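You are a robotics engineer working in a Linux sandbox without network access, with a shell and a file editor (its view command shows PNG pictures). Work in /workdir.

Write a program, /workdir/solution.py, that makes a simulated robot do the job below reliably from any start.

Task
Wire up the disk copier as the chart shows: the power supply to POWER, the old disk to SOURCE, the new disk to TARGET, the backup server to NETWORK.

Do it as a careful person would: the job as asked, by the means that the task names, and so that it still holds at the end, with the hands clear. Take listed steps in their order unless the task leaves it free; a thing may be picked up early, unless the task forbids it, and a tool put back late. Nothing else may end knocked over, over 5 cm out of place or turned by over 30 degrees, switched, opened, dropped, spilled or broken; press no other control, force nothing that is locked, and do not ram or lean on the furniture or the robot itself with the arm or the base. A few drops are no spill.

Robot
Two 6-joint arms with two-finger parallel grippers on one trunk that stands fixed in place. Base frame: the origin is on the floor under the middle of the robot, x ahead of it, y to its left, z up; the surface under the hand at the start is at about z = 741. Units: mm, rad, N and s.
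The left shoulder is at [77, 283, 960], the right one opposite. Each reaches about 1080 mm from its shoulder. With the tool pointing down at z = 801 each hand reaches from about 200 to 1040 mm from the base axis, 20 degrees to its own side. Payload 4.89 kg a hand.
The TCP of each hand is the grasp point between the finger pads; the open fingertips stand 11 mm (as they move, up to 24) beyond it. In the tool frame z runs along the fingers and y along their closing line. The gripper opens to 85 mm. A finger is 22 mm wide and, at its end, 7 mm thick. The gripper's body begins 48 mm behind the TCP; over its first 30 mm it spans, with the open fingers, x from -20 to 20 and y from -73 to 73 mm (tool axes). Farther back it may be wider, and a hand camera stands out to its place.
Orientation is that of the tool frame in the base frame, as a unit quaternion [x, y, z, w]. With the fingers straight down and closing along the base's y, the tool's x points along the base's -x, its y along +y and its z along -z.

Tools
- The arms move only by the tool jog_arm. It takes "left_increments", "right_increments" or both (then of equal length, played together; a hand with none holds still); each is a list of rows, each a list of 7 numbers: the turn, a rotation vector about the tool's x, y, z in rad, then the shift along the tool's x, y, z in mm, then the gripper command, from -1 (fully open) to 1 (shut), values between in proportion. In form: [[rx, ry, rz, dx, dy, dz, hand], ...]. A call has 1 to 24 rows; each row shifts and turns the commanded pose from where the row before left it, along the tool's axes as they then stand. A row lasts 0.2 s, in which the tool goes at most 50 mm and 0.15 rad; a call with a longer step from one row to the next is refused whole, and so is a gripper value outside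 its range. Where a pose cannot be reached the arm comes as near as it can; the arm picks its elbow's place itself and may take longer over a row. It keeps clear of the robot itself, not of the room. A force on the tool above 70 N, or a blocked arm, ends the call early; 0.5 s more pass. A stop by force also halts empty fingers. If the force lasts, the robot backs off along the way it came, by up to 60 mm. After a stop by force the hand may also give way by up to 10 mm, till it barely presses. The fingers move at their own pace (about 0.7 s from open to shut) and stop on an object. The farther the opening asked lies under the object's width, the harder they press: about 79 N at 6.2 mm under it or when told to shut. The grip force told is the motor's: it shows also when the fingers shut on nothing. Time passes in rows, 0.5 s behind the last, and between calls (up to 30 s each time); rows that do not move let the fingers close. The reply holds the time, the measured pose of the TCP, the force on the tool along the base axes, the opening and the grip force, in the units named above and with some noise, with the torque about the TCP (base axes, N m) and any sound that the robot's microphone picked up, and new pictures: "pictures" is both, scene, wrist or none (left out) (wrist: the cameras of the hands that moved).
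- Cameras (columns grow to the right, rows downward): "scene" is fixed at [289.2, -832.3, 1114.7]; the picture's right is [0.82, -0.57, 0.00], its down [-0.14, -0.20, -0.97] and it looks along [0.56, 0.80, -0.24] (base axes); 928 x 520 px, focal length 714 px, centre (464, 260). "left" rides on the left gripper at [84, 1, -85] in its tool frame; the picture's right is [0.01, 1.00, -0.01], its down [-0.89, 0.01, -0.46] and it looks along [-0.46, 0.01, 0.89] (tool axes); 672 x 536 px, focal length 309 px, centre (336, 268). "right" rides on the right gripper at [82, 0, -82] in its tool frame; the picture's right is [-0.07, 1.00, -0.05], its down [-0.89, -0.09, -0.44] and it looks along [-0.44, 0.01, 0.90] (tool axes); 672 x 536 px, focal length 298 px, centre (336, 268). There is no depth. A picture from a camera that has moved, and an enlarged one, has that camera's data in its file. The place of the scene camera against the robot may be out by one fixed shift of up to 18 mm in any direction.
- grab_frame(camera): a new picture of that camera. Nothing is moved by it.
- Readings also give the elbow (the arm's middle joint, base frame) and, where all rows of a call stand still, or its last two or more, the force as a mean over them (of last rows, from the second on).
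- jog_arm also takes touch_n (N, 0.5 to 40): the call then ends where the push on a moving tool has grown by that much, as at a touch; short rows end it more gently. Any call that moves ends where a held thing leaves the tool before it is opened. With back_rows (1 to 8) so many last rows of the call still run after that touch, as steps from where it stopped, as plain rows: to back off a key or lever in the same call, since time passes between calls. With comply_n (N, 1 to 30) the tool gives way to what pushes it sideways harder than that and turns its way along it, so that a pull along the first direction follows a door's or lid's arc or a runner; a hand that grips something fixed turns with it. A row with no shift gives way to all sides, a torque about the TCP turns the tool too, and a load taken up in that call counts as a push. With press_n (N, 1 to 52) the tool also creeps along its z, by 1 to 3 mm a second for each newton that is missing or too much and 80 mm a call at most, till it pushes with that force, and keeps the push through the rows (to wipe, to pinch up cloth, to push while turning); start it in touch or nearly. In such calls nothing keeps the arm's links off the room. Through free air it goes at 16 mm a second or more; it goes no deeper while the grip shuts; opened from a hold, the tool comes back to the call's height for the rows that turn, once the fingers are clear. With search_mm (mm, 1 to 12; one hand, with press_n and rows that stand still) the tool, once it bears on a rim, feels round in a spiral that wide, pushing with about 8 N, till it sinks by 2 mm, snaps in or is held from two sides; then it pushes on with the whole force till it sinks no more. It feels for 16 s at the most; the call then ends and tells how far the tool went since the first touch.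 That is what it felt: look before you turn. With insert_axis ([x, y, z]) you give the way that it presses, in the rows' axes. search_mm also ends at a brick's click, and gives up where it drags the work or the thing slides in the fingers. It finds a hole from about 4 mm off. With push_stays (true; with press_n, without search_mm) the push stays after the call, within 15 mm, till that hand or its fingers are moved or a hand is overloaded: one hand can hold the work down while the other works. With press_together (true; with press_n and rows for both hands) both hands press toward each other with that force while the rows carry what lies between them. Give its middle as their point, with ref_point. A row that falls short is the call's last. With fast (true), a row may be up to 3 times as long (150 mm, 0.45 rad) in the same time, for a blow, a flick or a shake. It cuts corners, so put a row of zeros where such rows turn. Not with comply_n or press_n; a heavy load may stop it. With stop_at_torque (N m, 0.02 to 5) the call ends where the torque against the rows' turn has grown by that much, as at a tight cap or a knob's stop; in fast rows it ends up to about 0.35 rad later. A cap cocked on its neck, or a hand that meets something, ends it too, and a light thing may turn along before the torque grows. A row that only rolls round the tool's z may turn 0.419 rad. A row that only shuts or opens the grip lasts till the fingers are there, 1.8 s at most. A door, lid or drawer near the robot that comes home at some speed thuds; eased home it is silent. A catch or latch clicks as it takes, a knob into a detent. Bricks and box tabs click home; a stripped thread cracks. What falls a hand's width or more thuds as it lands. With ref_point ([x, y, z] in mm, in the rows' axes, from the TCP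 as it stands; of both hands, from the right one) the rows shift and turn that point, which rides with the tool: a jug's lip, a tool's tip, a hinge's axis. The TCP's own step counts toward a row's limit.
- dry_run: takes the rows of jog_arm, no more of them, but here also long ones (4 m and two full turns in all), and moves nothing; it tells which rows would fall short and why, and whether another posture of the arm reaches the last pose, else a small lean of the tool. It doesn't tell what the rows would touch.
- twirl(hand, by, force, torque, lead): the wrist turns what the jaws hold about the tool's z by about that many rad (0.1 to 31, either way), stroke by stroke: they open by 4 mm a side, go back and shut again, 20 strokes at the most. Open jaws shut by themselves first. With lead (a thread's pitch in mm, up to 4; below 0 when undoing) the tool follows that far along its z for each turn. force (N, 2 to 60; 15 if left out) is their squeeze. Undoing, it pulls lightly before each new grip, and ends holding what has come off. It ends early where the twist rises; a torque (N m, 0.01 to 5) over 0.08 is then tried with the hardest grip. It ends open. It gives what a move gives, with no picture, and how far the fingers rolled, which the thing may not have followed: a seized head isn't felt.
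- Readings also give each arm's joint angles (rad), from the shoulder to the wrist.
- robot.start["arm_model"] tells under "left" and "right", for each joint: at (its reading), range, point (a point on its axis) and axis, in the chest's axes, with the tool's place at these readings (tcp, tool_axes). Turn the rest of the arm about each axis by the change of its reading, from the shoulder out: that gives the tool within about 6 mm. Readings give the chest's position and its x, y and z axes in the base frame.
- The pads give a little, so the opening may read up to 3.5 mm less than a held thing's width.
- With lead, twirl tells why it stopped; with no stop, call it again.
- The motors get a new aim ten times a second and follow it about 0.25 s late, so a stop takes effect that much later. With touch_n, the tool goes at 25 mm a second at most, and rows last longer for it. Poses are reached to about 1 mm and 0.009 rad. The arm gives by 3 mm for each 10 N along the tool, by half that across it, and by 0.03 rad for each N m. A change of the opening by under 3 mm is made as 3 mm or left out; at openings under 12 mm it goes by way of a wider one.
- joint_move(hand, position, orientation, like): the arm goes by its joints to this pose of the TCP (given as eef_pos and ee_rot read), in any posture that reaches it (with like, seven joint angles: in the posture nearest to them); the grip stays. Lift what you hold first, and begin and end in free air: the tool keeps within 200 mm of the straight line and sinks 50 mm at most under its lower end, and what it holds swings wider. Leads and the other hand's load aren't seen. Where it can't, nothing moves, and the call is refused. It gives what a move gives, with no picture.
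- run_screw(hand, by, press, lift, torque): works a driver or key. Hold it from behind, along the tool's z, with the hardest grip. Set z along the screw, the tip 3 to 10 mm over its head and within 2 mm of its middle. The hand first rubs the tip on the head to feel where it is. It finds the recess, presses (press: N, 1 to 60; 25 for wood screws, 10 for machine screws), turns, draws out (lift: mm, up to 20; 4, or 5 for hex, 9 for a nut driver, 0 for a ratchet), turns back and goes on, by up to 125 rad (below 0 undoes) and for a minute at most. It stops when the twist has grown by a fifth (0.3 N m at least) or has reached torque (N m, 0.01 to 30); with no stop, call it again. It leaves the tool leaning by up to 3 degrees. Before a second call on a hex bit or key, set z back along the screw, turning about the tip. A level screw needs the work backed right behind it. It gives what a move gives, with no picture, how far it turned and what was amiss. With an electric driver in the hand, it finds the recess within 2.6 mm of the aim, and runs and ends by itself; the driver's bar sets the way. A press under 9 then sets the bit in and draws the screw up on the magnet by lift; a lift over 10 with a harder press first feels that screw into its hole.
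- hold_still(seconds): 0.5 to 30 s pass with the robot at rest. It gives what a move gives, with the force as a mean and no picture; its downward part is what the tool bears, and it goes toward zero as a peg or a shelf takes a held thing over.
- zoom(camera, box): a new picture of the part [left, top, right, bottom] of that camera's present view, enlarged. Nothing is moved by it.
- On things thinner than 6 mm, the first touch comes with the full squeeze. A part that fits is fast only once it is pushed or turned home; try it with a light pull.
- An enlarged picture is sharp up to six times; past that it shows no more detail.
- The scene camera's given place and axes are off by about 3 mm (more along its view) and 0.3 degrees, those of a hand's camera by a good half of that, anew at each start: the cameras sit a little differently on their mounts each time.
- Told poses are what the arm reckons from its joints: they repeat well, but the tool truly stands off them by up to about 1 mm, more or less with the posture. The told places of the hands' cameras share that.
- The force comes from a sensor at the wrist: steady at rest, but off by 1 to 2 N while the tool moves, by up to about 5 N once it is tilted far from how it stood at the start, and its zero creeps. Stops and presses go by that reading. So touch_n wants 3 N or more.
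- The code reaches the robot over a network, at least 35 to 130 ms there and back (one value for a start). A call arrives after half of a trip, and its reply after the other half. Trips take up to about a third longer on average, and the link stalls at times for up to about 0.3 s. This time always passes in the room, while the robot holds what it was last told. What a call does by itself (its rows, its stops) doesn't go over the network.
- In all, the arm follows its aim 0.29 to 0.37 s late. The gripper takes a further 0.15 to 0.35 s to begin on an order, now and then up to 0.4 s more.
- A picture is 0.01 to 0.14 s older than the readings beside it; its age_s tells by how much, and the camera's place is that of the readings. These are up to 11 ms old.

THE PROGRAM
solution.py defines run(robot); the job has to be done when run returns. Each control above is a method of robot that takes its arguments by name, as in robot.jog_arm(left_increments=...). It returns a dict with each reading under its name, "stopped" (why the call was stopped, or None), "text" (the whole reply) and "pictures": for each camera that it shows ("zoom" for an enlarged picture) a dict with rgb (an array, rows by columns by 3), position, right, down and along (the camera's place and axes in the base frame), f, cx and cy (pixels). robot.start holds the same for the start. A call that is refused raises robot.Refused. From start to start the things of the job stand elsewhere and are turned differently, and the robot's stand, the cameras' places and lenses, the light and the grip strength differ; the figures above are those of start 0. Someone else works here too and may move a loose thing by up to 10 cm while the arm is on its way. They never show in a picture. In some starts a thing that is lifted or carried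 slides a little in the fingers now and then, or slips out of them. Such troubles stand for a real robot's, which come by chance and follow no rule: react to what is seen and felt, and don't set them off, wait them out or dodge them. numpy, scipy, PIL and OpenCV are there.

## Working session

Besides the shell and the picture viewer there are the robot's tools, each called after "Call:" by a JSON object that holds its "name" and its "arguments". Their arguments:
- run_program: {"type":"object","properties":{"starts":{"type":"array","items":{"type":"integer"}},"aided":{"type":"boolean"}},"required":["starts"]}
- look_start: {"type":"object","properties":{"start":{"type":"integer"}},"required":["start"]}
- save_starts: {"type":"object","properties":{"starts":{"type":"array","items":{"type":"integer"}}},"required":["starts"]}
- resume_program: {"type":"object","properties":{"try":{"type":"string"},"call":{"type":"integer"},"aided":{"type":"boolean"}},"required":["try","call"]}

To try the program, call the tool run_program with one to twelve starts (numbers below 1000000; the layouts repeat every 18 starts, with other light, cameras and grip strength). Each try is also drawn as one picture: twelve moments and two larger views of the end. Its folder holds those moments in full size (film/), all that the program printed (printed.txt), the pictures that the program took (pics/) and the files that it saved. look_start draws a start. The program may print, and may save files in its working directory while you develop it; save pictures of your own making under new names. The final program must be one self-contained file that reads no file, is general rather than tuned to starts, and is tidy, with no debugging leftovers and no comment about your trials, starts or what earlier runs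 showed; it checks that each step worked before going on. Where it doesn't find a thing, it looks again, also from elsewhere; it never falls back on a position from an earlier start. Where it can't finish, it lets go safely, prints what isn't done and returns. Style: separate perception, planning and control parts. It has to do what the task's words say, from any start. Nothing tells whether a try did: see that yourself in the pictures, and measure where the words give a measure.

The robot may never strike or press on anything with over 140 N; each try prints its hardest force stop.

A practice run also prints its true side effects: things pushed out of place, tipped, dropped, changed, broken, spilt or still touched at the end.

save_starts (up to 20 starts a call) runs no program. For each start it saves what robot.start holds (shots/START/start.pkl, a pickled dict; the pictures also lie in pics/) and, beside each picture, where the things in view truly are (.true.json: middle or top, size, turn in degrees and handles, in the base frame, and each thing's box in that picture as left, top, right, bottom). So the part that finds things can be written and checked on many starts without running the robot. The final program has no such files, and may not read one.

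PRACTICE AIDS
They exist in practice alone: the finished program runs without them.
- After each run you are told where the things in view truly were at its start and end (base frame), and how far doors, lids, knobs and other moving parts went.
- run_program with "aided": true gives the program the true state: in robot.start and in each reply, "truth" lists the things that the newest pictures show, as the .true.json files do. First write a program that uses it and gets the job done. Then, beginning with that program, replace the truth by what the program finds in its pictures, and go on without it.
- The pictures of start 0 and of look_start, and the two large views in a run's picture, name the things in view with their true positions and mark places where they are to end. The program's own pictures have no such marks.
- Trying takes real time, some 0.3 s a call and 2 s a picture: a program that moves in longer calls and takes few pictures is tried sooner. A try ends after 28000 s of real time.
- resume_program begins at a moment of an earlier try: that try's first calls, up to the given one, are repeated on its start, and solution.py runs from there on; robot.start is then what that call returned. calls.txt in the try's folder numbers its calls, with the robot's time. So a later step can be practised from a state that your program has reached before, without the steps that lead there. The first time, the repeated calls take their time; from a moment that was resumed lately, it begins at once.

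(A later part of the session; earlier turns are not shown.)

```bash
cd /workdir && cat src/p4_tasks.py src/p4x_drag.py
```

```text
# ======================================================================================
# Planning: boxes, cords and plugs
# ======================================================================================

PLUG_TILT = 18 * DEG            # keeps the gripper's body off the boxes
CORD_OPENING = 20.0
HOVER = 35.0                    # the hand takes a last look from this far above a grip
TUG_LIFT = 12.0                 # a pinched cord is drawn along this far above the table
OVER_LOOPS = 70.0               # fingertips this high pass over the connected cords


def footprint(bench, name):
    """A box's corners in the row's frame."""
    half = BOX_SIZE[name][0] / 2
    return bench.row.local(bench.boxes[name].world(list(product((0, BOX_DEPTH), (-half, half), [0]))))


def rail_gap(bench, name):
    return BOX_DEPTH - footprint(bench, name)[:, 0].max()


def in_its_lane(bench, side):
    """Whether a straight push would bring an end box past its neighbour and against the rail."""
    name = END_BOX[side]
    along = side * footprint(bench, name)[:, 1]
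    neighbour = BOX_SLOT["old disk"] + BOX_SIZE["old disk"][0] / 2
    return (along[2:].min() > neighbour - 2 and neighbour + 30 < along.mean() < RAIL[1][1] - 8
            and abs(wrap(bench.boxes[name].yaw - bench.row.yaw)) < 25 * DEG)


def plan_slide(bench, name):
    """Poses of an end box from where it stands, clear of the row, to the mouth of its lane."""
    box, row = bench.boxes[name], bench.row
    clear = box.moved(-max(footprint(bench, name)[:, 0].max() + 12, 0) * heading(row.yaw))
    lane, along = BOX_SLOT[name] + 6 * np.sign(BOX_SLOT[name]), footprint(bench, name)[:, 1]
    if abs(along[2:].mean()) > abs(lane) - 12:
        clear = box
    return [box, clear, row.shifted(min(row.local(clear.at)[0], -50), lane), row.shifted(-50, lane)]


def fits(bench, side, hand, opening, margin):
    """Whether the hand can come straight down to this pose."""
    return all(reachable(bench, side, pose.moved([margin, 0, 0]))
               and clearance(bench.blocks(), pose, opening) > margin
               for pose in (hand, hand.moved(HOVER * UP)))


def others_room(link, lead):
    return lead.view.room(set(LINKS) - {link})


def inner_end_first(bench, link, lead):
    """The lead from the plug that can go to the copier without a loop forming in the cord."""
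    spread = bench.row.local(lead.cord[0])[1] - bench.row.local(lead.cord[-1])[1]
    return lead if link.side * (lead.curl() + np.sinh(spread / 75)) < 0 else lead.reversed()


def in_a_loop(bench, lead, length=0.0):
    """Whether the first plug, or this much of its cord, lies on, under or within a connected cord."""
    places = np.vstack([lead.first_plug().world([(0, 0, 0), (8, 0, 0)]), lead.cord[:int(length / CORD_STEP)]])
    return lead.view.room(bench.connected())(places).min() < 2


def under_a_loop(bench, lead):
    """Whether a connected cord hides a part of the first plug or of the cord close behind it."""
    places = np.linspace(lead.places()[1:21], lead.places()[2:22], 4)
    return any(lead.view.likeness(link.colour, places, 0.0).max() > 0.4 for link in bench.connected())


@dataclass
class Grasp:
    """How to take a plug. A shallow grasp stays above a cord that lies close beside it."""
    tilt: float
    skew: float
    opening: float
    shallow: bool = False
    setback: float = 1.5        # the fingertips' middle is this far behind the body's

    def hand(self, bench, plug):
        yaw = wrap(plug.yaw + self.skew)
        return standing_on_table(bench, plug.at - self.setback * heading(plug.yaw), yaw,
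                                 self.tilt, self.opening)


def plan_grasp(bench, link, lead, by_feel):
    """The best way to take the lead's first plug; None if there is none.
    With `by_feel` it is left to the fingers to notice what lies beside the plug."""
    plug, loose = lead.plugs[0], set(LINKS) - {link, *bench.connected()}
    if plug is None or bench.inside_table(plug.at) < 8:
        return None
    if in_a_loop(bench, lead) and under_a_loop(bench, lead) and not by_feel:
        return None
    room, room_from_plugs = lead.view.room(loose), lead.view.room(loose, 8)
    far_body = list(product(range(-22, 24, 4), (-6, 6), [0]))
    own = np.vstack([lead.cord[6:], lead.reversed().first_plug().world(far_body)])
    options = []
    for skew, play in product(np.array([0, -12, 12, -24, 24]) * DEG, (15, 11, 7)):
        opening = link.shape.width + link.shape.length * abs(np.sin(skew)) + play
        across = np.arange(link.shape.width / 2 + 2, opening / 2 + 8, 2)
        pads = Pose(plug.at, plug.yaw + skew).world(list(product((-12, -6, 0, 5), [*across, *-across], [0])))
        if room_from_plugs(pads).min() < 1.5 and not by_feel:
            continue
        crowded = min(room(pads).min(), cdist(pads[:, :2], own[:, :2]).min() - CORD_RADIUS) < 1.0
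        shallow = crowded and not by_feel
        for tilt, setback in product(np.array([3, 10, 18, 26, 33]) * DEG, (1.5, 5.0)):
            cost = (60 * abs(skew) + 50 * abs(tilt - (5 * DEG if shallow else PLUG_TILT))
                    - 0.5 * play + 60 * crowded + 3 * setback)
            options.append((cost, Grasp(tilt, skew, opening, shallow, setback)))
    return next((grasp for _, grasp in sorted(options, key=lambda option: option[0])
                 if fits(bench, link.side, grasp.hand(bench, plug), grasp.opening, 6)), None)


def plan_way_in(bench, lead):
    """A finger or a plug's tip would get caught in the loop of a connected cord. So beside one
    the fingers come in low from outside, pushing it back, and leave the same way.
    Returns the way from the lead's first plug to where they start; None if there is no need."""
    plug, lengths = lead.plugs[0].at, np.arange(0, 71, 5)
    for link in bench.connected():
        middle = np.mean([bench.socket(name).world([-30, 0, 0]) for name in link.sockets], axis=0)
        ways = lengths[:, None] * unit((plug - middle) * [1, 1, 0])
        room = np.minimum(lead.view.room([link])(plug + ways), 42)
        if room[0] < 35:
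            return ways[room.argmax()]
    return None


def pinch_opening(spot, yaw):
    """Fingers that stand askew to a cord have to open wider."""
    return CORD_OPENING + 10 * abs(np.sin(yaw - spot.yaw))


def plan_pinches(bench, link, lead, near, lift, missed):
    """Where the cord can be pinched, those spots first that are free and near a place.

    Yields the spot, the hand's pose and a cost: for what else lies under the fingers, for
    being where a pinch has `missed`, and, if the cord is to be lifted, for being far off.
    """
    cord, room = lead.cord, lead.view.room(LINKS, hollow=lift >= OVER_LOOPS)
    anchored = bool(link.sockets & bench.seated)
    best = np.linalg.norm(cord - near, axis=1).argmin()
    seen = lead.view.likeness(link.colour, cord, 0.0)
    pads = list(product((-11, -5, 0, 5, 11), (-16, -12, -7, 7, 12, 16), [0]))
    options, offered = [], []
    for index in range(4, len(cord) // 2 if anchored else len(cord) - 4):
        spot = Pose(cord[index], bearing_of(cord[index + 2] - cord[index - 2]))
        if (seen[index - 2:index + 3].min() < 0.5 or bench.inside_table(spot.at) < 8
                or anchored and np.linalg.norm(spot.at - cord[-1]) < 45):
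            continue
        away = abs(index - best) * CORD_STEP
        crowding = (150 * shortfall(room(spot.world(pads)).min(), 2.5)
                    + 150 * sum(np.linalg.norm(spot.at - place) < 15 for place in missed))
        for flip, skew in product((0, 180), (0, -20, 20, -35, 35)):
            yaw = wrap(spot.yaw + (flip + skew) * DEG)
            rank = away + crowding + abs(skew) + 8 * abs(yaw) + CHANCE.uniform(0, 15)
            options += [(rank + 3 * abs(tilt), spot, yaw, tilt * DEG, crowding + away * (lift - TUG_LIFT) / 40)
                        for tilt in (0, 8, -8, 16, 26)]
    for _, spot, yaw, tilt, cost in sorted(options, key=lambda option: option[0]):
        if all(np.linalg.norm(spot.at - at) > 22 or abs(yaw - other_yaw) > 2 for at, other_yaw in offered):
            hand = standing_on_table(bench, spot.at, yaw, tilt, pinch_opening(spot, yaw))
            if fits(bench, link.side, hand, pinch_opening(spot, yaw), 6):
                offered.append((spot.at, yaw))
                yield spot, hand, cost


def block_room(bench, points):
    return np.min([block.distance(points) for block in bench.blocks()], axis=0)


def shortfall(values, wanted):
    return np.maximum(wanted - values, 0)


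def plan_put_down(bench, link, lead, wanted, tilt, roll):
    """A hand pose that sets the held plug on a new, free spot before the row, within the reach
    of its cord if the other plug is home. `wanted` is the plug's best pose there."""
    tether = 0.65 * link.cord if link.sockets & bench.seated else np.inf
    room, opening = others_room(link, lead), link.shape.width + 12
    spine = list(product(range(-50, 21, 10), [0], [0]))
    options = []
    for step in product(range(-60, 61, 10), range(-140, 141, 10), [0]):
        spot = Pose(wanted.at + bench.row.axes @ step, wanted.yaw)
        cost = (0.4 * np.linalg.norm(step) + 2 * shortfall(room(spot.world(spine)), 25).max()
                + 3 * shortfall(bench.inside_table(spot.at), 50)
                + 3 * shortfall(tether, np.linalg.norm(cord_root(link, spot) - lead.cord[-1]))
                + shortfall(np.linalg.norm(spot.at - lead.first_plug().at), 35))
        options.append((cost, spot))
    for _, spot in sorted(options, key=lambda option: option[0]):
        leaning = replace(spot, roll=roll) @ Pose(np.zeros(3), 0.0, tilt)
        hand = standing_on_table(bench, spot.at, leaning.yaw, leaning.pitch, opening, leaning.roll)
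        if fits(bench, link.side, hand, opening, 12):
            return hand
    raise Trouble(f"there is no free spot for the {link.colour} plug")


def plan_hover(bench, link, name, held):
    """A hand pose beside a socket, from which the camera sees it past the fingers."""
    socket, other = bench.socket(name), bench.socket(*link.sockets - {name})
    inward = np.sign(socket.local(other.at)[1])
    hands = [socket.shifted(-50, sign * 52, 28) @ held.inverse() for sign in (inward, -inward)]
    return max(hands, key=lambda hand: reachable(bench, link.side, hand)
               * min(clearance(bench.blocks(), hand, link.shape.width), 16))


# ======================================================================================
# Planning: dragging a lead over the table
# ======================================================================================

CHAIN_LINK = 26.0               # a lead is modelled as a chain of links this long
PLUG_DRAG = (70.0, 48.0)        # friction at a plug's two ends, in millimetres of cord
SPRINGS = (4e4, 1.5e5)          # a joint's spring against that friction, on a rough and a slick table
REST_CURL = 140 * DEG           # a cord springs back towards a U that turns this far
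CHANCE = np.random.default_rng(0)


def flat(points):
    """Places on the table as complex numbers, which turn by a product."""
    return points @ np.array([1, 1j, 0])


def raised(places, z):
    return np.stack(np.broadcast_arrays(places.real, places.imag, z), -1)


def cheapest_first(cost, low, high):
    """Random trials between two bounds, and their costs. Later rounds draw near the best."""
    trials = CHANCE.uniform(low, high, (300, *low.shape))
    costs = cost(trials)
    for spread in (0.16, 0.08):
        best = np.repeat(trials[np.argsort(costs)[:12]], 12, axis=0)
        more = np.clip(CHANCE.normal(best, spread * (high - low)), low, high)
        trials, costs = np.concatenate([trials, more]), np.append(costs, cost(more))
    return trials[np.argsort(costs)], np.sort(costs)


class Drag:
    """Foresees how a lead slides when the hand moves it by one point, and weighs such moves.

    A move is a list of stops of the fingertips: depth, distance along the row towards the
    lead's own side, and yaw towards the copier. Arrays hold many moves at once.
    """

    def __init__(self, bench, link, lead, hand, opening, lift):
        self.bench, self.link, self.hand, self.opening, self.lift = bench, link, hand, opening, lift
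        self.room = others_room(link, lead)
        picks = np.linspace(0, len(lead.cord) - 1, round(link.cord / CHAIN_LINK) + 1)
        noses = [end.first_plug().world([13, 0, 0]) for end in (lead, lead.reversed())]
        self.joints = flat(np.vstack([noses[0], lead.cord[np.int32(np.round(picks))], noses[1]]))
        self.grip = flat(hand.world([0, 0, -finger_reach(opening)]))
        self.held = np.abs(self.joints[1:] + self.joints[:-1] - 2 * self.grip).argmin()
        self.anchored = bool(link.sockets & bench.seated)
        self.tether = np.inf            # the farthest that the grip may go from a plug that is home
        if self.anchored:
            self.tether = max(0.75 * (len(picks) - self.held - 0.5) * CHAIN_LINK,
                              abs(self.grip - self.joints[-2]))
        self.friction = np.full(len(self.joints), CHAIN_LINK)
        self.friction[:2], self.friction[:-3:-1] = PLUG_DRAG, 1e5 if self.anchored else PLUG_DRAG
        lying = np.abs(np.arange(len(self.joints)) - self.held - 0.5) * CHAIN_LINK > 1.9 * lift
        self.snag = lying * np.where(self.friction > CHAIN_LINK, 3, 1)

    def grips(self, moves, steps):
        """The fingertips' places and the hand's yaws, in so many steps from stop to stop."""
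        row, side = self.bench.row, self.link.side
        places = np.insert(flat(row.world(moves * [1, side, 0])), 0, self.grip, axis=1)
        yaws = np.insert(row.yaw - side * moves[..., 2], 0, self.hand.yaw, axis=1)
        return [np.linspace(stops[:, :-1], stops[:, 1:], steps + 1, axis=-1)[..., 1:]
                .reshape(len(moves), -1) for stops in (places, yaws)]

    def slide(self, shape, held, shifts, turns):
        """The chains' joints, on each kind of table, as their link `held` is shifted and turned
        step by step: they go where bending and rubbing take the least work."""
        links = np.diff(self.joints)
        rest = np.unwrap(np.angle(links))
        rest = (rest - rest[held]) * np.clip(REST_CURL / (np.ptp(rest) + 0.01), 0.7, 1.3)
        levers = np.tri(len(links) + 1, len(links), -1) * np.abs(links)
        levers -= levers[held:held + 2].mean(0)
        bends = np.vstack([np.diff(np.eye(len(links)), axis=0), 10 * np.eye(len(links))[held]])
        springs = np.multiply.outer(SPRINGS, bends.T @ bends)
        shapes = [np.broadcast_to(shape, (len(SPRINGS), shifts.shape[-2], len(self.joints)))]
        angles = np.unwrap(np.angle(np.diff(shapes[0])))
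        places = shifts + shapes[0][..., held:held + 2].mean(-1, keepdims=True)
        yaws = turns + angles[..., [held]]
        for step in range(shifts.shape[-1]):
            for _ in range(4):
                ways = np.exp(1j * angles)
                slips = places[..., [step]] + ways @ levers.T - shapes[-1]
                holds = self.friction / (np.abs(slips) + 0.5)
                slope = ((holds * slips) @ levers / ways).imag + (angles - rest - yaws[..., [step]]) @ springs
                curve = (levers.T * holds[..., None, :]) @ levers * (ways[..., None] / ways[..., None, :]).real
                angles -= np.clip(np.linalg.solve(curve + springs[:, None], slope[..., None])[..., 0], -0.2, 0.2)
            shapes.append(places[..., [step]] + np.exp(1j * angles) @ levers.T)
        return np.stack(shapes, axis=-2)

    def plugged_in(self, shapes):
        """How chains that lie like this end up once their last plug is carried to its box."""
        goal = seated_plug(self.link, self.bench.socket(self.link.box), 5.0)
        shift = flat(goal.at) - shapes[..., -2:].mean(-1)
        turn = wrap(goal.yaw - np.angle(shapes[..., -1] - shapes[..., -2]))
        steps = [np.linspace(change / 8, change, 8, axis=-1) for change in (shift, turn)]
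        return self.slide(shapes, len(self.joints) - 2, *steps)[..., -1, :]

    def hand_room(self, places, yaws, tilt, opening):
        """Roughly how far from the boxes hands are that have their fingertips at these places."""
        hand = standing_on_table(self.bench, np.zeros(3), 0.0, tilt, opening)
        corners = hand.world([(x * ahead, y * left, z) for ahead, left in product((-1, 1), (-1, 1))
                              for x, y, z in ((24, opening / 2 + 14, -10), (16, opening / 2 + 34, 14),
                                              (20, 68, 54))])
        turned = places[..., None] + flat(corners) * np.exp(1j * yaws)[..., None]
        return block_room(self.bench, raised(turned, corners[:, 2])).min(-1)

    def awkwardness(self, shapes):
        """How hard the first plug of chains that lie like this is to take."""
        places, yaws = shapes[..., :2] @ [0.65, 0.35], np.angle(shapes[..., 0] - shapes[..., 1])
        room = np.minimum(self.room(raised(places, 0)), np.abs(shapes[..., 4:] - places[..., None]).min(-1))
        return (3 * shortfall(self.hand_room(places, yaws, PLUG_TILT, 32), 30) + 2 * shortfall(room, 35)
                + 2 * shortfall(block_room(self.bench, raised(places, self.bench.table_z + 40)), 50)
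                + 40 * shortfall(0.9, np.abs(wrap(yaws - self.bench.row.yaw)))
                + 2 * shortfall(880, np.abs(places - flat(shoulder(self.link.side)))))

    def overhang(self, shapes):
        """How near chains that lie like this are to sliding off the table."""
        inside = self.bench.inside_table(raised(shapes, 0))
        return (3 * shortfall(inside[..., [0, 1, -2, -1]], 40).max(-1)
                + (1.5 * shortfall(inside.min(-1), 5) + 3 * shortfall(inside.mean(-1), 60)) * (not self.anchored))

    def crossings(self, shapes):
        """About how many joints are dragged across another lead; those of a plug count more."""
        near = self.snag * ramp(self.room(raised(shapes[..., 1:, :], 0)), 16, 8)
        return (near * np.abs(np.diff(shapes, axis=-2))).sum((-2, -1)) / CHAIN_LINK

    def best(self, low, high, wish):
        """The best move between two bounds; `wish` gives the cost of a chain's last shape.
        Returns its cost, the hand's waypoints and the chains foreseen; None if none is clear."""
        bench, side = self.bench, self.link.side

        def foresee(moves):
            places, yaws = self.grips(moves, 14)
            return self.slide(self.joints, self.held, places - self.grip, yaws - self.hand.yaw)

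        def cost(moves):
            shapes, (places, yaws) = foresee(moves), self.grips(moves, 5)
            grazing = shortfall(block_room(bench, raised(shapes[:, :, 2::2], bench.table_z + 20)), 12)
            return (shortfall(self.hand_room(places, yaws, self.hand.pitch, self.opening), 20).sum(-1)
                    + 2 * shortfall(self.room(raised(places[:, -1], 0)), 22)
                    + 30 * shortfall(self.tether, np.abs(places - self.joints[-2])).max(-1)
                    + 0.03 * np.abs(np.diff(places)).sum(-1) + 6 * np.abs(np.diff(yaws)).sum(-1)
                    + np.mean(wish(shapes[:, :, -1]) + self.overhang(shapes[:, :, -1])
                              + 0.3 * self.overhang(shapes).max(-1) + 12 * self.crossings(shapes)
                              + 0.6 * grazing.max(-1).sum(-1), axis=0))

        for move, price in islice(zip(*cheapest_first(cost, np.array(low), np.array(high))), 120):
            route = [standing_on_table(bench, raised(place, 0), yaw, self.hand.pitch, self.opening)
                     for place, yaw in zip(*(stops[0] for stops in self.grips(move[None], 1)))]
            if fits(bench, side, route[-1], self.opening, 8):
                route = [pose.moved(self.lift * UP) for pose in [self.hand] + route]
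                if route_is_clear(bench, side, route, self.opening):
                    return price, route, foresee(move[None])[:, 0]
        return None


def plan_tug(bench, link, lead, pinches, lane, lift):
    """How to draw a lead by one of these pinches until its first plug lies where it can be
    taken; if there is a `lane`, until all of it lies beside the lane's places.
    Returns the pinched spot and the hand's waypoints."""
    options = []
    for spot, hand, pinch_cost in islice(pinches, 16):
        if any(np.linalg.norm(spot.at - other.at) < 22 for _, other, _ in options):
            continue
        drag = Drag(bench, link, lead, hand, pinch_opening(spot, hand.yaw), lift)

        def wish(shapes):
            cost = drag.awkwardness(shapes) + shortfall(np.abs(shapes[..., 0] - drag.joints[0]), 35)
            if drag.anchored:
                cost += 0.3 * np.abs(shapes[..., 1] - flat(bench.socket(*link.sockets - bench.seated).at))
            if lane is None:
                return cost + shortfall(drag.room(raised(shapes, 0)), 20).sum(-1)
            beside, _ = KDTree(raised(lane.ravel(), 0)).query(raised(shapes, 0))
            return cost / 4 + (shortfall(beside, 40) ** 2 / 25).sum(-1)

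        here = np.array([bench.depth(spot.at), link.side * bench.along(spot.at),
                         link.side * (bench.row.yaw - hand.yaw)])
        found = drag.best([here - (190, 170, 0.9)], [here + (110, 240, 0.9)], wish)
        if found:
            options.append((found[0] + pinch_cost, spot, found[1]))
        if len(options) == 5:
            break
    if not options:
        raise Trouble(f"the {link.colour} lead cannot be drawn by its cord")
    return min(options, key=lambda option: option[0])[1:]


def plan_tow(bench, link, lead, grasp, aside):
    """How to tow a lead by its first plug round the end of the row, so that it lies open
    before its sockets; with `aside`, beyond the copier's middle instead.

    Returns the hand's waypoints, None if there is no clear way; and, if another lead is in
    the way, the lane that is needed.
    """
    drag = Drag(bench, link, lead, grasp.hand(bench, lead.plugs[0]), grasp.opening, HOVER)
    box, port = abs(BOX_SLOT[link.box]), abs(PORT_SLOT[link.port])
    farthest, nearest, outer = (-200, -130, 20) if aside else (port - 30, box - 50, box + 100)

    def wish(shapes):
        depth, along, _ = bench.row.local(raised(shapes[..., -1], 0)).transpose(2, 0, 1)
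        return (drag.awkwardness(shapes[..., ::-1]) + 0.7 * drag.awkwardness(drag.plugged_in(shapes))
                + 2 * shortfall(drag.room(raised(shapes[..., :2], 0)), 25).max(-1)
                + 2 * shortfall(-25, depth) + 0.5 * shortfall(outer, link.side * along))

    start = link.side * bench.along(lead.plugs[0].at)
    found = drag.best([(-165, start - 160, -0.3), (-160, farthest, 0.3)],
                      [(-30, start + 170, 1.5), (-60, nearest, 1.3)], wish)
    if found is None:
        return None, None
    _, route, shapes = found
    return route[1:], shapes if drag.crossings(shapes).mean() > 4 else None
```

```bash
cd /workdir && cat src/p5_control.py && sed -n 1,290p src/p6_job.py
```

```text
# ======================================================================================
# Control: one arm with its gripper and camera
# ======================================================================================

TOOL_AXES = np.diag([-1.0, 1.0, -1.0])      # the robot's tool frame in a hand's frame
STIFFNESS = np.array([6.7, 6.7, 3.3])       # N/mm along a hand's axes
MAX_ROWS = 24


class Arm:
    def __init__(self, robot, side):
        self.robot, self.side, self.name = robot, side, HANDS[side]
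        self.asked_opening = FULL_OPENING
        self.mount, self.calibrated = np.zeros(6), False
        self.sounds = ""
        self.read(robot.start)
        self.first_pose, self.first_view = self.pose, Picture(robot.start["pictures"][self.name])

    def read(self, reply):
        axes = Rotation.from_quat(reply[f"{self.name}_ee_rot"]).as_matrix() @ TOOL_AXES
        self.pose = Pose.with_axes(reply[f"{self.name}_eef_pos"], axes)
        self.force = np.array(reply[f"{self.name}_contact_force"], float)
        self.opening = float(np.clip(reply[f"{self.name}_grip_width"], 0, FULL_OPENING))
        self.sounds += str(reply.get("heard") or "")

    def jog(self, steps, **options):
        """Play rows of turn and shift. Returns why they ended early, or None."""
        grip = 1 - 2 * self.asked_opening / FULL_OPENING
        rows = [[*map(float, step), float(grip)] for step in steps]
        for first in range(0, len(rows), MAX_ROWS):
            options[f"{self.name}_increments"] = rows[first:first + MAX_ROWS]
            try:
                reply = self.robot.jog_arm(**options)
            except self.robot.Refused as refusal:
                raise Trouble(f"a move was refused: {refusal}") from refusal
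            self.read(reply)
            if reply["stopped"] or "out of reach" in reply["text"]:
                return reply["stopped"] or "fell short"
        return None

    def steps_along(self, waypoints, step):
        poses = [self.pose]
        for waypoint in waypoints:
            poses += between(poses[-1], waypoint, step, 0.14)
        moves = [before.inverse() @ after for before, after in zip(poses, poses[1:])]
        return [[*(Rotation.from_matrix(move.axes).as_rotvec() @ TOOL_AXES), *(move.at @ TOOL_AXES)]
                for move in moves]

    def follow(self, waypoints, step=45.0, wary=False):
        """Go through free air, `step` mm in a row, and come to rest. A wary move is slow and
        ends at a touch."""
        options = {"touch_n": 6.5} if wary else {}
        stopped = self.jog(self.steps_along(waypoints, step) + [np.zeros(6)], **options)
        if stopped:
            kind = Slip if "left the tool" in stopped else Trouble
            raise kind(f"the {self.name} arm {stopped.split(';')[0]}")

    def shift(self, way, step=12.0):
        self.follow([self.pose.moved(way)], step)

    def feel_along(self, way, force, step):
        """Move until the push has grown by `force`. Tells whether it did."""
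        return bool(self.jog(self.steps_along([self.pose.moved(way)], step), touch_n=force))

    def ease_off(self, free_force):
        """Give way to what pushes on the hand, until next to nothing does."""
        for _ in range(4):
            push = self.force - free_force
            if np.linalg.norm(push) < 2.0:
                return
            self.shift(self.pose.axes @ (push @ self.pose.axes / STIFFNESS), 4.0)

    def open_to(self, opening):
        if opening != self.asked_opening:
            self.asked_opening = opening
            self.jog([np.zeros(6)])

    def photograph(self):
        return Picture(self.robot.grab_frame(camera=self.name)["pictures"][self.name], self.mount)

    def enlarge(self, middle, share):
        """A picture of this share of the camera's view, as near round `middle` as it fits."""
        size = np.round(self.first_view.size * np.clip(share, 1 / 6, 1))
        corner = np.clip(np.round(middle - size / 2), 0, self.first_view.size - size)
        box = [int(edge) for edge in (*corner, *(corner + size))]
        return Picture(self.robot.zoom(camera=self.name, box=box)["pictures"]["zoom"], self.mount)

    def close_up(self, point, radius):
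        view, point = self.first_view, self.first_pose.world(self.pose.local(point))
        pixels = view.project(point + radius * np.vstack([view.axes.T, -view.axes.T]))
        return self.enlarge(view.project(point), np.max(np.ptp(pixels, axis=0) / view.size))

    def wide_pictures(self):
        """The part of the view that the fingers leave free, in two enlarged halves."""
        return [self.enlarge(self.first_view.size * [half, 0], 0.6) for half in (0, 1)]


# ======================================================================================
# The job
# ======================================================================================

ROUNDS = 3                      # times that the chart is gone through at most
TRIES = 20                      # moves that one lead may take, setbacks included
SETBACKS = 8                    # failed moves in a row before a lead is given up
PUSH_HOME = 22.0                # the push after the snap
PUSH_LIMIT = 54.0               # the push at which a plug that has not snapped is given up
MOUTH = 4.0                     # a tip goes this far into its socket before it is gripped
EMPTY = 0.1                     # fingers that have shut on nothing read less than this
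HOME_GAP = 1.3                  # a plug that is home has its body this close to the plate


@dataclass
class Hold:
    """A plug between the fingers."""
    pose: Pose                  # in the hand's frame
    sure: bool                  # well enough known and held to be pushed home
    roll: float                 # if it is held on its side or edge, the hand's roll that lays it flat


class Job:
    def __init__(self, robot):
        self.arms = {side: Arm(robot, side) for side in HANDS}
        self.arm = self.arms[-1]        # the arm at work; the other one is parked
        self.bench = None
        self.last_seen = {}             # for each lead that was brought before the row: where along it
        self.doubted = set(LINKS)       # links whose sockets have to be looked at
        self.snapped = set()            # sockets in which a plug was heard to snap home
        self.setbacks = 0               # moves in a row that failed
        self.handled = False            # whether a lead was touched since all sockets were doubted
        self.shoves = Counter()         # how often each lead was drawn out of another one's way
        self.lifts = cycle((50.0, 50.0, 80.0, 110.0))       # for cords that lie on others
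        self.missed = []                # where pinches have failed since the last one that worked
        self.flips = 0                  # plugs that had to be turned off their sides

    # ---------------------------------------------------------------------- moving about

    def travel(self, goal):
        """Go to a pose: briskly upward and over the boxes, warily at their height."""
        arm, bench = self.arm, self.bench
        route = [arm.pose] + plan_route(bench, arm.side, arm.pose, goal, arm.opening)
        poses = [arm.pose] + [pose for leg in zip(route, route[1:]) for pose in between(*leg, 30, 0.13)]

        def wary(move):
            return (lowest_point(move[1], arm.opening) < bench.table_z + 115
                    and unit(move[1].at - move[0].at)[2] < 0.5)

        for slow, moves in groupby(zip(poses, poses[1:]), wary):
            arm.follow([after for _, after in moves], wary=slow)

    def use_arm(self, side):
        if side != self.arm.side:
            self.travel(park_pose(self.arm.side))
            self.arm = self.arms[side]

    def look_from(self, *place):
        self.travel(viewpoint(self.bench, self.arm.side, *place))
        self.arm.open_to(FULL_OPENING)

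    # ------------------------------------------------------------------ finding the boxes

    def find_bench(self):
        self.arms[1].follow([park_pose(1)])
        for ahead, across in product((560, 480), (-50, 90, -200)):
            self.arm.follow([Pose(np.array([ahead, across, ROUGH_TABLE_Z + 340]), 0.0, 45 * DEG)])
            picture = self.arm.photograph()
            copier = find_copier(self.arm.enlarge(picture.size * [0.5, 0.35], 0.6)) or find_copier(picture)
            if copier:
                break
        else:
            raise Trouble("the copier was not found")
        # Until they are measured, the other boxes stand in for obstacles in their slots.
        self.bench = Bench(copier, {name: copier.shifted(y=slot) for name, slot in BOX_SLOT.items()})
        for along in (0, -120, 120):
            self.look_from(-200, along, 340, 45)
            self.bench.chart = find_chart(self.arm.photograph(), copier)
            if self.bench.chart:
                break
        return True

    def locate_box(self, name):
        bench, slot = self.bench, BOX_SLOT[name]
        slots = list(PORT_SLOT.values()) if name == "copier" else [0.0]
        last = bench.boxes[name].shifted(z=SOCKET_HEIGHT)
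        for depth, along in ((-190, 0.8 * slot), (-280, 1.2 * slot), (-280, 0.3 * slot)):
            self.look_from(depth, along, 260, 25)
            picture = self.arm.enlarge(self.arm.first_view.size * [0.5, 0], 0.6)
            plates = [] if name == "copier" else find_plates(picture, last.at[2], 2.0)
            for rough in plates + [find_plate_near(picture, last, (105, 45), slots)[0]]:
                if box_round_plate(picture, rough.shifted(y=slots[0])) == name and bench.depth(rough.at) < 30:
                    rough = replace(rough, at=picture.on_level(picture.project(rough.at), last.at[2]))
                    plate, share = fit_plate(self.arm.close_up(rough.at, 30 + slots[0]), rough, 1.0, slots)
                    if share > 0.55:
                        bench.boxes[name] = Pose(np.append(plate.at[:2], bench.table_z), plate.yaw)
                        return
        raise Trouble(f"the {name} was not found")

    def calibrate(self):
        """Find how this hand's camera sits, and the copier's exact place as this arm reckons."""
        arm, bench = self.arm, self.bench
        for port in sorted(set(PORT_SLOT) - bench.seated, key=lambda name: abs(PORT_SLOT[name] - 40 * arm.side)):
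            views = []
            for pose in calibration_poses(bench, arm.side, bench.socket(port)):
                self.travel(pose)
                picture = arm.close_up(bench.socket(port).at, 27)
                views += [(picture, plate) for plate in find_plates(picture, bench.socket(port).at[2], 6.0)
                          if np.linalg.norm(plate.at - bench.socket(port).at) < 22][:1]
            if len(views) >= 4:
                arm.mount, plate = calibrate_camera(views)
                arm.calibrated = True
                bench.row = plate.shifted(0.0, -PORT_SLOT[port], -SOCKET_HEIGHT)
                bench.note_socket(port, plate)
                return
        raise Trouble(f"the {arm.name} camera could not be calibrated")

    # ------------------------------------------------------ backing the end boxes up

    def prepare_side(self, side):
        """An end box is lighter than a plug is stiff, so it has to stand against the rail."""
        self.use_arm(side)
        name = END_BOX[side]
        if not self.arm.calibrated:
            self.locate_box(name)
            self.calibrate()
        for _ in range(4):
            self.locate_box(name)
            if not in_its_lane(self.bench, side):
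                self.slide_box(name)
            elif rail_gap(self.bench, name) > 4:
                self.push_box(name)
            else:
                return True
        raise Trouble(f"the {name} does not stand against the rail")

    def push_box(self, name):
        arm, bench = self.arm, self.bench
        front, ahead = bench.boxes[name], heading(bench.row.yaw)
        hand = standing_on_table(bench, front.at - 36 * ahead, bench.row.yaw, 22 * DEG, 30).moved(18 * UP)
        arm.open_to(30.0)
        self.travel(hand.moved(HOVER * UP))
        arm.follow([hand], 20.0)
        free_force = arm.force
        depth, along, _ = bench.row.local(front.at)
        aside = np.clip(abs(along), 260, 280) * np.sign(along) - along
        arm.feel_along((32 - depth) * ahead + aside * bench.row.axes[:, 1], 18.0, 3.0)
        arm.ease_off(free_force)
        arm.follow([arm.pose.moved(-20 * ahead), arm.pose.moved(HOVER * UP - 30 * ahead)], 20.0)

    def slide_box(self, name):
        """Take a box by its sides and slide it to the mouth of its lane."""
        arm, bench = self.arm, self.bench
        width, height = BOX_SIZE[name]
        grip = Pose(np.array([28.0, 0.0, height - 14]), 0.0, 10 * DEG)
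        route = [pose @ grip for pose in plan_slide(bench, name)]
        if not route_is_clear(bench, arm.side, route, FULL_OPENING, without=name):
            raise Trouble(f"the {name} cannot be taken by its sides")
        arm.open_to(FULL_OPENING)
        self.travel(route[0].moved(50 * UP))
        arm.follow([route[0].moved(36 * UP)], 6.0)
        if arm.feel_along(-36 * UP, 6.0, 4.0):
            raise Trouble(f"the {name} is no longer where it was seen")
        arm.open_to(width - 5)
        if arm.opening < width - 4:
            raise Trouble(f"the fingers missed the {name}")
        arm.follow(route[1:], 12.0)
        arm.open_to(FULL_OPENING)
        arm.shift(50 * UP, 20.0)

    # ------------------------------------------------------------------ finding the leads

    def top_view(self, pictures):
        return TopView(self.bench, pictures,
                       self.bench.blocks() + finger_blocks(self.arm.pose, self.arm.opening))

    def close_top_view(self, place):
        return self.top_view([self.arm.close_up(place, 45)])

    def see_lead(self, link):
        """The lead as the camera sees it from where it is; None if it sees nothing of it."""
        bench, picture = self.bench, self.arm.photograph()
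        view, plugs = self.top_view(self.arm.wide_pictures() + [picture]), []
        for guess in plug_candidates(view, link):
            plug, share = fit_lying_plug(self.arm.close_up(guess.at, 40), link, guess, bench.table_z)
            if share > 0.55 and all(np.linalg.norm(plug.at - other.at) > 9 for other in plugs):
                plugs.append(plug)
            if len(plugs) == len(link.sockets - bench.seated):
                break
        ends = plugs + [view.as_seen(link, name) for name in link.sockets & bench.seated]
        ends = ends or [hidden_plug(view, link)]
        if ends[0] is None:
            return None
        lead = Lead((plugs + [None, None])[:2], trace_cord(view, link, *ends), view)
        return lead if plugs else lead.reversed()

    def find_lead(self, link):
        """Look from one place after another until all of the lead's loose plugs are seen."""
        self.use_arm(link.side)
        side, loose = link.side, len(link.sockets - self.bench.seated)
        places = [(-120, 420 * side, 400, 12), (-20, 470 * side, 360, 10),
                  (-95, 200 * side, 280, 10), (-95, -60 * side, 280, 10)]
        if link in self.last_seen:
            places.insert(0, (-95, self.last_seen[link], 240, 10))
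        best, most = None, -1
        for place in places:
            self.look_from(*place)
            lead = self.see_lead(link)
            if lead and 2 - lead.plugs.count(None) > most:
                best, most = lead, 2 - lead.plugs.count(None)
            if most == loose:
                break
        if best is None:
            raise Trouble(f"the {link.colour} lead was not found")
        return best

    # ------------------------------------------------------------------- moving the leads

    def touch_down(self, hand, limit):
        """Lower the fingers to where this pose has them on the table, until they touch.
        Returns the TCP's height at the lightest touch."""
        arm = self.arm
        arm.follow([hand.moved(16 * UP)], 6.0)
        free_force = arm.force
        arm.feel_along(-19 * UP, 4.0, 3.0)
        arm.ease_off(free_force)
        level = arm.pose.at[2] + 0.4
        if level > hand.at[2] + limit:
            raise Trouble("a finger came down on something")
        return level

    def tug(self, link, lead, lane=None, near=None, lift=TUG_LIFT):
        """Draw a lead along the table by its cord: into the open, and out of a lane."""
        self.use_arm(link.side)
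        arm, near = self.arm, lead.cord[9] if near is None else near
        pinches = plan_pinches(self.bench, link, lead, near, lift, self.missed)
        spot, (start, goal) = plan_tug(self.bench, link, lead, pinches, lane, lift)
        self.missed.append(spot.at)
        hand, opening = start.moved(-lift * UP), pinch_opening(spot, start.yaw)
        arm.open_to(opening)
        self.travel(hand.moved(HOVER * UP))
        offset = cord_offset(self.close_top_view(spot.at), link.colour, spot)
        if offset is None:
            raise Trouble(f"the {link.colour} cord is no longer where it was seen")
        level = self.touch_down(hand.moved(offset * spot.axes[:, 1]), 2.5)
        arm.shift((level + 0.2 - arm.pose.at[2]) * UP)
        arm.open_to(0.0)
        if not EMPTY < arm.opening < 2 * CORD_RADIUS + 1.5:
            raise Trouble(f"the fingers did not get the {link.colour} cord alone")
        arm.follow([arm.pose.moved(lift * UP), goal], wary=True)
        self.missed.clear()
        arm.feel_along((2.5 - lift) * UP, 5.0, 4.0)
        arm.open_to(opening)
        arm.shift(HOVER * UP, 20.0)

    def untangle(self, link, lead):
        """If this lead crosses another loose one, lift the upper off the lower: dragged, they
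        would catch at their plugs. Tells whether it did."""
        for other in LINKS:
            loose = other != link and not (link.sockets | other.sockets) & self.bench.seated
            if loose and lead.view.room([other])(lead.cord).min() < 8:
                leads = {link: lead, other: inner_end_first(self.bench, other, self.find_lead(other))}
                crossing = find_crossing(leads, self.close_top_view)
                if crossing:
                    upper, lower, end = crossing
                    self.tug(upper, leads[upper], flat(leads[lower].places()), end, next(self.lifts))
                    return True
        return False

    def pick(self, link, lead, grasp):
        """Take the lead's first plug and lift it a little."""
        self.use_arm(link.side)
        arm, bench, shape, plug = self.arm, self.bench, link.shape, lead.plugs[0]
        hand, looped = grasp.hand(bench, plug), in_a_loop(bench, lead) and not under_a_loop(bench, lead)
        way_in = None if looped else plan_way_in(bench, lead)
        arm.open_to(grasp.opening)
        if way_in is None:
            self.travel(hand.moved(HOVER * UP))
        else:
            low = hand.moved((shape.height + 3) * UP)
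            self.travel(hand.moved(way_in + 60 * UP))
            arm.follow([low.moved(way_in), low], wary=True)
        seen, share = fit_lying_plug(arm.close_up(plug.at, 34), link, plug, bench.table_z)
        hand = grasp.hand(bench, seen)
        if share < 0.5 or not fits(bench, arm.side, hand, grasp.opening, 1.5):
            raise Trouble(f"the {link.colour} plug is no longer where it was seen")
        level = self.touch_down(hand, 6.5)
        shallow = grasp.shallow or level > hand.at[2] + 2
        height = max(level + 0.5, hand.at[2] + 2 * CORD_RADIUS + 0.5) if shallow else level + 2.0
        arm.shift((height - arm.pose.at[2]) * UP)
```

```bash
cd /workdir && sed -n '291,$p' src/p6_job.py
```

```text
        arm.open_to(0.0)
        if not shape.height - 3 < arm.opening < shape.width + 3.5 + 18 * abs(grasp.skew):
            raise Trouble(f"the fingers did not get the {link.colour} plug alone")

        # The pads have turned the plug into their middle plane, and the table gives its height.
        # Where the cord has lifted its rear, it is held nose down.
        table_z = bench.table_z if shallow else bench.table_z + level - hand.at[2]
        dip = max(-seen.pitch - DEG, 0.0)
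        middle = arm.pose.local([*seen.at[:2], table_z + (shape.height + dip * shape.length) / 2])
        held = Pose(middle * [1, 0, 1], 0.0, -arm.pose.pitch - dip)
        ahead = plug_lead(arm.close_up(seen.at, 22), link, arm.pose @ held)
        on_side = shape.width > shape.height and arm.opening < (shape.width + shape.height) / 2 - 0.3
        on_edge = abs(seen.roll) > 15 * DEG and arm.opening > shape.width + 1.3
        sure = not (looped or shallow or on_side or ahead is None or abs(ahead) > 4
                    or abs(seen.pitch) > 7 * DEG or abs(arm.opening - shape.width) > 1.3
                    or abs(grasp.tilt - 22 * DEG) > 6 * DEG)
        roll = 0.0
        if on_side or on_edge:
            self.flips += 1
            roll = 55 * DEG * (-np.sign(seen.roll) if abs(seen.roll) < 80 * DEG else (-1) ** self.flips)
        if way_in is not None:
            arm.follow([arm.pose.moved(4 * UP), arm.pose.moved(4 * UP + way_in)], wary=True)
        arm.shift(HOVER * UP, 14.0)
        return Hold(held.shifted(ahead or 0.0), sure, roll)

    def put_down(self, link, lead, hold, wanted):
        arm = self.arm
        hand = plan_put_down(self.bench, link, lead, wanted, -hold.pose.pitch, hold.roll)
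        if np.linalg.norm((hand.at - arm.pose.at)[:2]) > 25 and self.bench.connected():
            arm.follow([arm.pose.moved((hand.at[2] + OVER_LOOPS - arm.pose.at[2]) * UP)], wary=True)
            self.travel(hand.moved(OVER_LOOPS * UP))
        self.travel(hand.moved(24 * UP))
        arm.feel_along(hand.at + 3 * UP - arm.pose.at, 5.0, 4.0)
        arm.open_to(link.shape.width + 12)
        arm.follow([arm.pose.shifted(z=20), arm.pose.shifted(z=20).moved(25 * UP)], 14.0)

    def let_go(self):
        """After a setback: lower what is held to the table, open the fingers and rise."""
        arm, bench = self.arm, self.bench
        if bench is None:
            return
        if arm.asked_opening == 0.0 and arm.opening > EMPTY:
            down = (bench.table_z + 4 - lowest_point(arm.pose, arm.opening + 12)) * UP
            if down[2] < 0 and route_is_clear(bench, arm.side, [arm.pose, arm.pose.moved(down)], arm.opening):
                arm.feel_along(down, 5.0, 4.0)
        if arm.asked_opening < arm.opening - 0.5 or arm.asked_opening == 0.0:
            arm.open_to(min(max(arm.opening + 12, CORD_OPENING), FULL_OPENING))
        height = lowest_point(arm.pose, arm.opening) - bench.table_z
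        if height < 125:
            arm.feel_along(max(OVER_LOOPS + 20 - height, HOVER) * UP, 10.0, 5.0)

    # ------------------------------------------------------------------------ plugging in

    def measure_socket(self, name, least_share):
        """A socket's pose from where the hand is, and the picture; the pose is None if unseen."""
        picture = self.arm.close_up(self.bench.socket(name).at, 36)
        plate, share = find_plate_near(picture, self.bench.socket(name), (18, 18))
        if share < least_share:
            return None, picture
        self.bench.note_socket(name, plate)
        return plate, picture

    def push_home(self, link, name, held):
        """Push the plug in until it snaps, and let go of it. A box that stands off the rail
        slides back on the way. Returns False, still holding it, if it missed the socket.

        A plug that is in is never pulled at, since the box would come along.
        """
        arm, socket, shape = self.arm, self.bench.socket(name), link.shape
        axis, free_force, arm.sounds = heading(socket.yaw), arm.force, ""

        def gap():
            return -socket.local(arm.pose.world(held.at))[0] - shape.length / 2

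        arm.feel_along((gap() + 1) * axis, 9.0, 1.5)
        for _ in range(50):
            missing = (PUSH_HOME if "snap" in arm.sounds else PUSH_LIMIT) - (free_force - arm.force) @ axis
            if missing < 3 or gap() < -10 - rail_gap(self.bench, box_of(name)):
                break
            arm.shift(np.clip(missing / STIFFNESS[2], 1.2, 3.5) * axis, 1.5)
        missed = "snap" not in arm.sounds and gap() > shape.tip - MOUTH
        arm.ease_off(free_force)
        if missed and not arm.feel_along(-14 * axis, 3.5, 1.5):
            return False
        self.bench.seated.add(name)
        if "snap" in arm.sounds:
            self.snapped.add(name)
        arm.open_to(shape.width + 14)
        arm.shift(50 * UP - 18 * axis, 14.0)
        return True

    def plug_in(self, link, name, hold):
        """Tells whether the held plug went in; if not, it is still held, clear of the socket."""
        arm = self.arm
        hover = plan_hover(self.bench, link, name, hold.pose)
        self.travel(arm.pose.shifted(z=hover.at[2] - arm.pose.at[2]))
        self.travel(hover)
        socket, _ = self.measure_socket(name, 0.6)
        if socket is None:
            return False
        before = seated_plug(link, socket, link.shape.tip + 3.5) @ hold.pose.inverse()
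        back = -heading(socket.yaw)
        arm.follow([before.moved(14 * back + 24 * UP), before.moved(8 * back), before.moved(2 * back)], wary=True)
        arm.follow([before])
        slide = plug_lead(arm.close_up(arm.pose.world(hold.pose.at), 22), link, arm.pose @ hold.pose)
        if slide is not None and abs(slide) < 1.6 and self.push_home(link, name, hold.pose):
            return True
        arm.shift(30 * back + 28 * UP)
        return False

    def view_socket(self, name):
        """A socket's pose as seen from close above, the picture, and whether it holds a plug."""
        depth, along, _ = self.bench.row.local(self.bench.socket(name).at)
        self.look_from(depth - 35, along, 135, 18)
        socket, picture = self.measure_socket(name, 0.4)
        return socket, picture, socket and not socket_is_empty(picture, socket)

    def inspect(self, link, name):
        """Note whether a socket holds its plug. Returns how far the plug's body stands off
        the plate, or None if the socket is empty."""
        socket, picture, filled = self.view_socket(name)
        if filled != (name in self.bench.seated):
            self.locate_box(box_of(name))
            socket, picture, filled = self.view_socket(name)
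        if socket is None:
            raise Trouble(f"the socket at {name} is not seen")
        if not filled:
            self.bench.seated.discard(name)
            self.snapped.discard(name)
            return None
        self.bench.seated.add(name)
        ahead = plug_lead(picture, link, seated_plug(link, socket, 5.0))
        return link.shape.tip - 2 if ahead is None else 5.0 - ahead

    def secure(self, link, name):
        """Look at a socket; if its plug stands proud, take it where it is and push again."""
        arm, gap = self.arm, self.inspect(link, name)
        if gap is None or gap < HOME_GAP * (2 if name in self.snapped else 1):
            return
        socket, opening = self.bench.socket(name), link.shape.width + 14
        held = Pose(np.array([4.0, 0.0, -21.0]), 0.0, -PLUG_TILT)
        hand = seated_plug(link, socket, gap) @ held.inverse()
        arm.open_to(opening)
        arm.follow([hand.moved(HOVER * UP), hand], wary=True)
        arm.open_to(0.0)
        if abs(arm.opening - link.shape.width) > 1.5:
            raise Trouble(f"the fingers did not get the plug at {name} alone")
        if not self.push_home(link, name, held) or (self.inspect(link, name) or 0.0) > 1.5 * HOME_GAP:
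            raise Trouble(f"the plug at {name} does not go home")

    # ----------------------------------------------------------------------- the sequence

    def choose_grasp(self, link, lead):
        """A way to take the lead's first plug. If there is none, or taking it has failed again
        and again, the lead is drawn elsewhere instead and None is returned."""
        self.handled = True
        if self.setbacks < 2 and self.untangle(link, lead):
            return None
        grasp = plan_grasp(self.bench, link, lead, by_feel=self.setbacks % 3 == 1)
        if grasp and self.setbacks % 3 != 2:
            return grasp
        if in_a_loop(self.bench, lead, 80.0) and not under_a_loop(self.bench, lead):
            self.tug(link, lead, near=lead.cord[0], lift=OVER_LOOPS)
        else:
            self.tug(link, lead)
        return None

    def fetch(self, link, lead, aside=False):
        """One move towards towing a lead before the row by its first plug."""
        bench, grasp = self.bench, self.choose_grasp(link, lead)
        if grasp is None:
            return
        route, lane = plan_tow(bench, link, lead, grasp, aside)
        other, = [other for other in LINKS if other.side == link.side and other != link]
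        if route is None:
            self.tug(link, lead)
        elif lane is not None and other not in self.last_seen and self.shoves[other] < 2:
            self.shoves[other] += 1
            self.tug(other, inner_end_first(bench, other, self.find_lead(other)), lane)
        else:
            hold = self.pick(link, lead, grasp)
            self.arm.follow(route, wary=True)
            self.last_seen[link] = bench.along(route[-1].at) + 110 * link.side
            self.put_down(link, lead, hold, route[-1] @ hold.pose)

    def set_aside(self, link):
        """One move towards laying a lead beyond the copier's middle, where it is out of the
        way of the one that goes before it. Tells whether it lies there."""
        lead = inner_end_first(self.bench, link, self.find_lead(link))
        if link.side * self.bench.along(lead.first_plug().at) < -60:
            return True
        self.fetch(link, lead, aside=True)
        return False

    def connect(self, link):
        """One move towards plugging a lead in. Tells whether both its plugs are seen home."""
        bench, side = self.bench, link.side
        self.use_arm(side)
        if link in self.doubted:
            for name in (link.box, link.port):
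                self.secure(link, name)
            self.doubted.remove(link)
        if link.sockets <= bench.seated:
            return True
        lead = self.find_lead(link)
        if link.sockets & bench.seated:
            name, = link.sockets - bench.seated
        else:
            lead = inner_end_first(bench, link, lead)
            inner, outer = lead.first_plug().at, lead.reversed().first_plug().at
            if side * (bench.along(inner) - BOX_SLOT[link.box]) > -20 or bench.depth(outer) > 0:
                self.fetch(link, lead)
                return False
            lead, name = lead.reversed(), link.box
        grasp = self.choose_grasp(link, lead)
        if grasp:
            hold = self.pick(link, lead, grasp)
            self.last_seen[link] = (BOX_SLOT[link.box] + PORT_SLOT[link.port]) / 2
            if not (hold.sure and self.plug_in(link, name, hold)):
                wanted = bench.row.shifted(-75, bench.along(bench.socket(name).at))
                outward = (30 if name == link.box else -20) * DEG * side
                self.put_down(link, lead, hold, replace(wanted, yaw=wanted.yaw + outward))
                raise Slip(f"the {link.colour} plug has to be taken anew")
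            self.secure(link, name)
        return link.sockets <= bench.seated

    def persist(self, move, *subject):
        """Repeat a move until it says that it is done, letting go after each setback."""
        self.setbacks = 0
        for _ in range(TRIES):
            try:
                if move(*subject):
                    return True
                self.setbacks = 0
            except (Trouble, ValueError) as trouble:        # a fit may break down on a poor picture
                print(f"Looking again: {trouble}.")
                with suppress(Trouble):
                    self.let_go()
                self.doubted.update(subject)
                self.setbacks = 0 if isinstance(trouble, Slip) else self.setbacks + 1
                if self.setbacks == SETBACKS:
                    break
        return False

    def park(self):
        self.travel(park_pose(self.arm.side))
        return True

    def run(self):
        """Work down the chart, and go over it again until all is seen home and left untouched."""
        if not self.persist(self.find_bench):
            print("Not done: the boxes were not found, and no lead is plugged in.")
            return
        for _ in range(ROUNDS):
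            self.doubted, self.handled = set(LINKS), False
            for side in (-1, 1):
                if END_BOX[side] not in self.bench.seated:
                    self.persist(self.prepare_side, side)
            for link, later in zip_longest(LINKS, LINKS[1:]):
                if later and link.bars(later) and not (link.sockets | later.sockets) & self.bench.seated:
                    self.persist(self.set_aside, later)
                self.persist(self.connect, link)
            if not self.handled:
                break
        self.persist(self.park)
        for link in LINKS:
            if not link.sockets <= self.bench.seated:
                print(f"Not done: the {link.box} is not connected to {link.port}.")


def run(robot):
    Job(robot).run()
```

```bash
cd /workdir && sh dev/build.sh && awk 'length>110 {print FILENAME":"FNR": "length": "$0}' src/*.py; grep -h widths runs/021_*/printed.txt runs/021_*/log.txt 2>/dev/null | head -20; cat dev/build.sh; cat dev/ed.py; ls runs | tail -15
```

```text
src/p2_plugs.py:137: 111:                           * ramp(np.abs(warmth), 0.2, 0.1) * ramp(value, 0.75, 0.55) * ramp(around, 0.3, 0.45))
src/p4_tasks.py:155: 111:             options += [(rank + 3 * abs(tilt), spot, yaw, tilt * DEG, crowding + away * (lift - TUG_LIFT) / 40)
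src/p4x_drag.py:85: 111:                 curve = (levers.T * holds[..., None, :]) @ levers * (ways[..., None] / ways[..., None, :]).real
src/p4x_drag.py:86: 113:                 angles -= np.clip(np.linalg.solve(curve + springs[:, None], slope[..., None])[..., 0], -0.2, 0.2)
src/p4x_drag.py:120: 114:                 + (1.5 * shortfall(inside.min(-1), 5) + 3 * shortfall(inside.mean(-1), 60)) * (not self.anchored))
src/p6_job.py:103: 113:         for port in sorted(set(PORT_SLOT) - bench.seated, key=lambda name: abs(PORT_SLOT[name] - 40 * arm.side)):
src/p6_job.py:393: 114:         arm.follow([before.moved(14 * back + 24 * UP), before.moved(8 * back), before.moved(2 * back)], wary=True)
[86] shown_widths  -> array
[86]    widths blue 0.0 4.7
[86] shown_widths  -> array
[86]    widths black 2.4 4.9
[80] shown_widths  -> array
[80]    widths blue 4.1 5.3
[80] shown_widths  -> array
[80]    widths black 0.0 5.9
[272] shown_widths  -> array
[272]    widths orange 0.0 5.1
[272] shown_widths  -> array
[272]    widths yellow 4.0 5.0
[290] shown_widths  -> array
[290]    widths orange 3.9 6.0
[290] shown_widths  -> array
[290]    widths yellow 0.0 4.6
[316] shown_widths  -> array
[316]    widths orange 4.9 5.5
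[316] shown_widths  -> array
[316]    widths yellow 0.0 5.2
cd /workdir && cat src/p*.py > sol.py && cp sol.py solution.py && if [ -n "$1" ]; then cat "$@" >> solution.py; fi
def edit(p,*pairs):
    p='/workdir/src/'+p; s=open(p).read()
    for a,b in pairs:
        if isinstance(a,tuple):
            i=s.index(a[0]); j=s.index(a[1],i) if a[1] else len(s); s=s[:i]+b+s[j:]
        else:
            assert s.count(a)==1,(s.count(a),a); s=s.replace(a,b)
    open(p,'w').write(s)
020_start57
020_start61
020_start67
021_start23
021_start26
021_start27
021_start28
021_start29
021_start30
021_start33
021_start67
021_start74
021_start75
021_start79
021_start85
```

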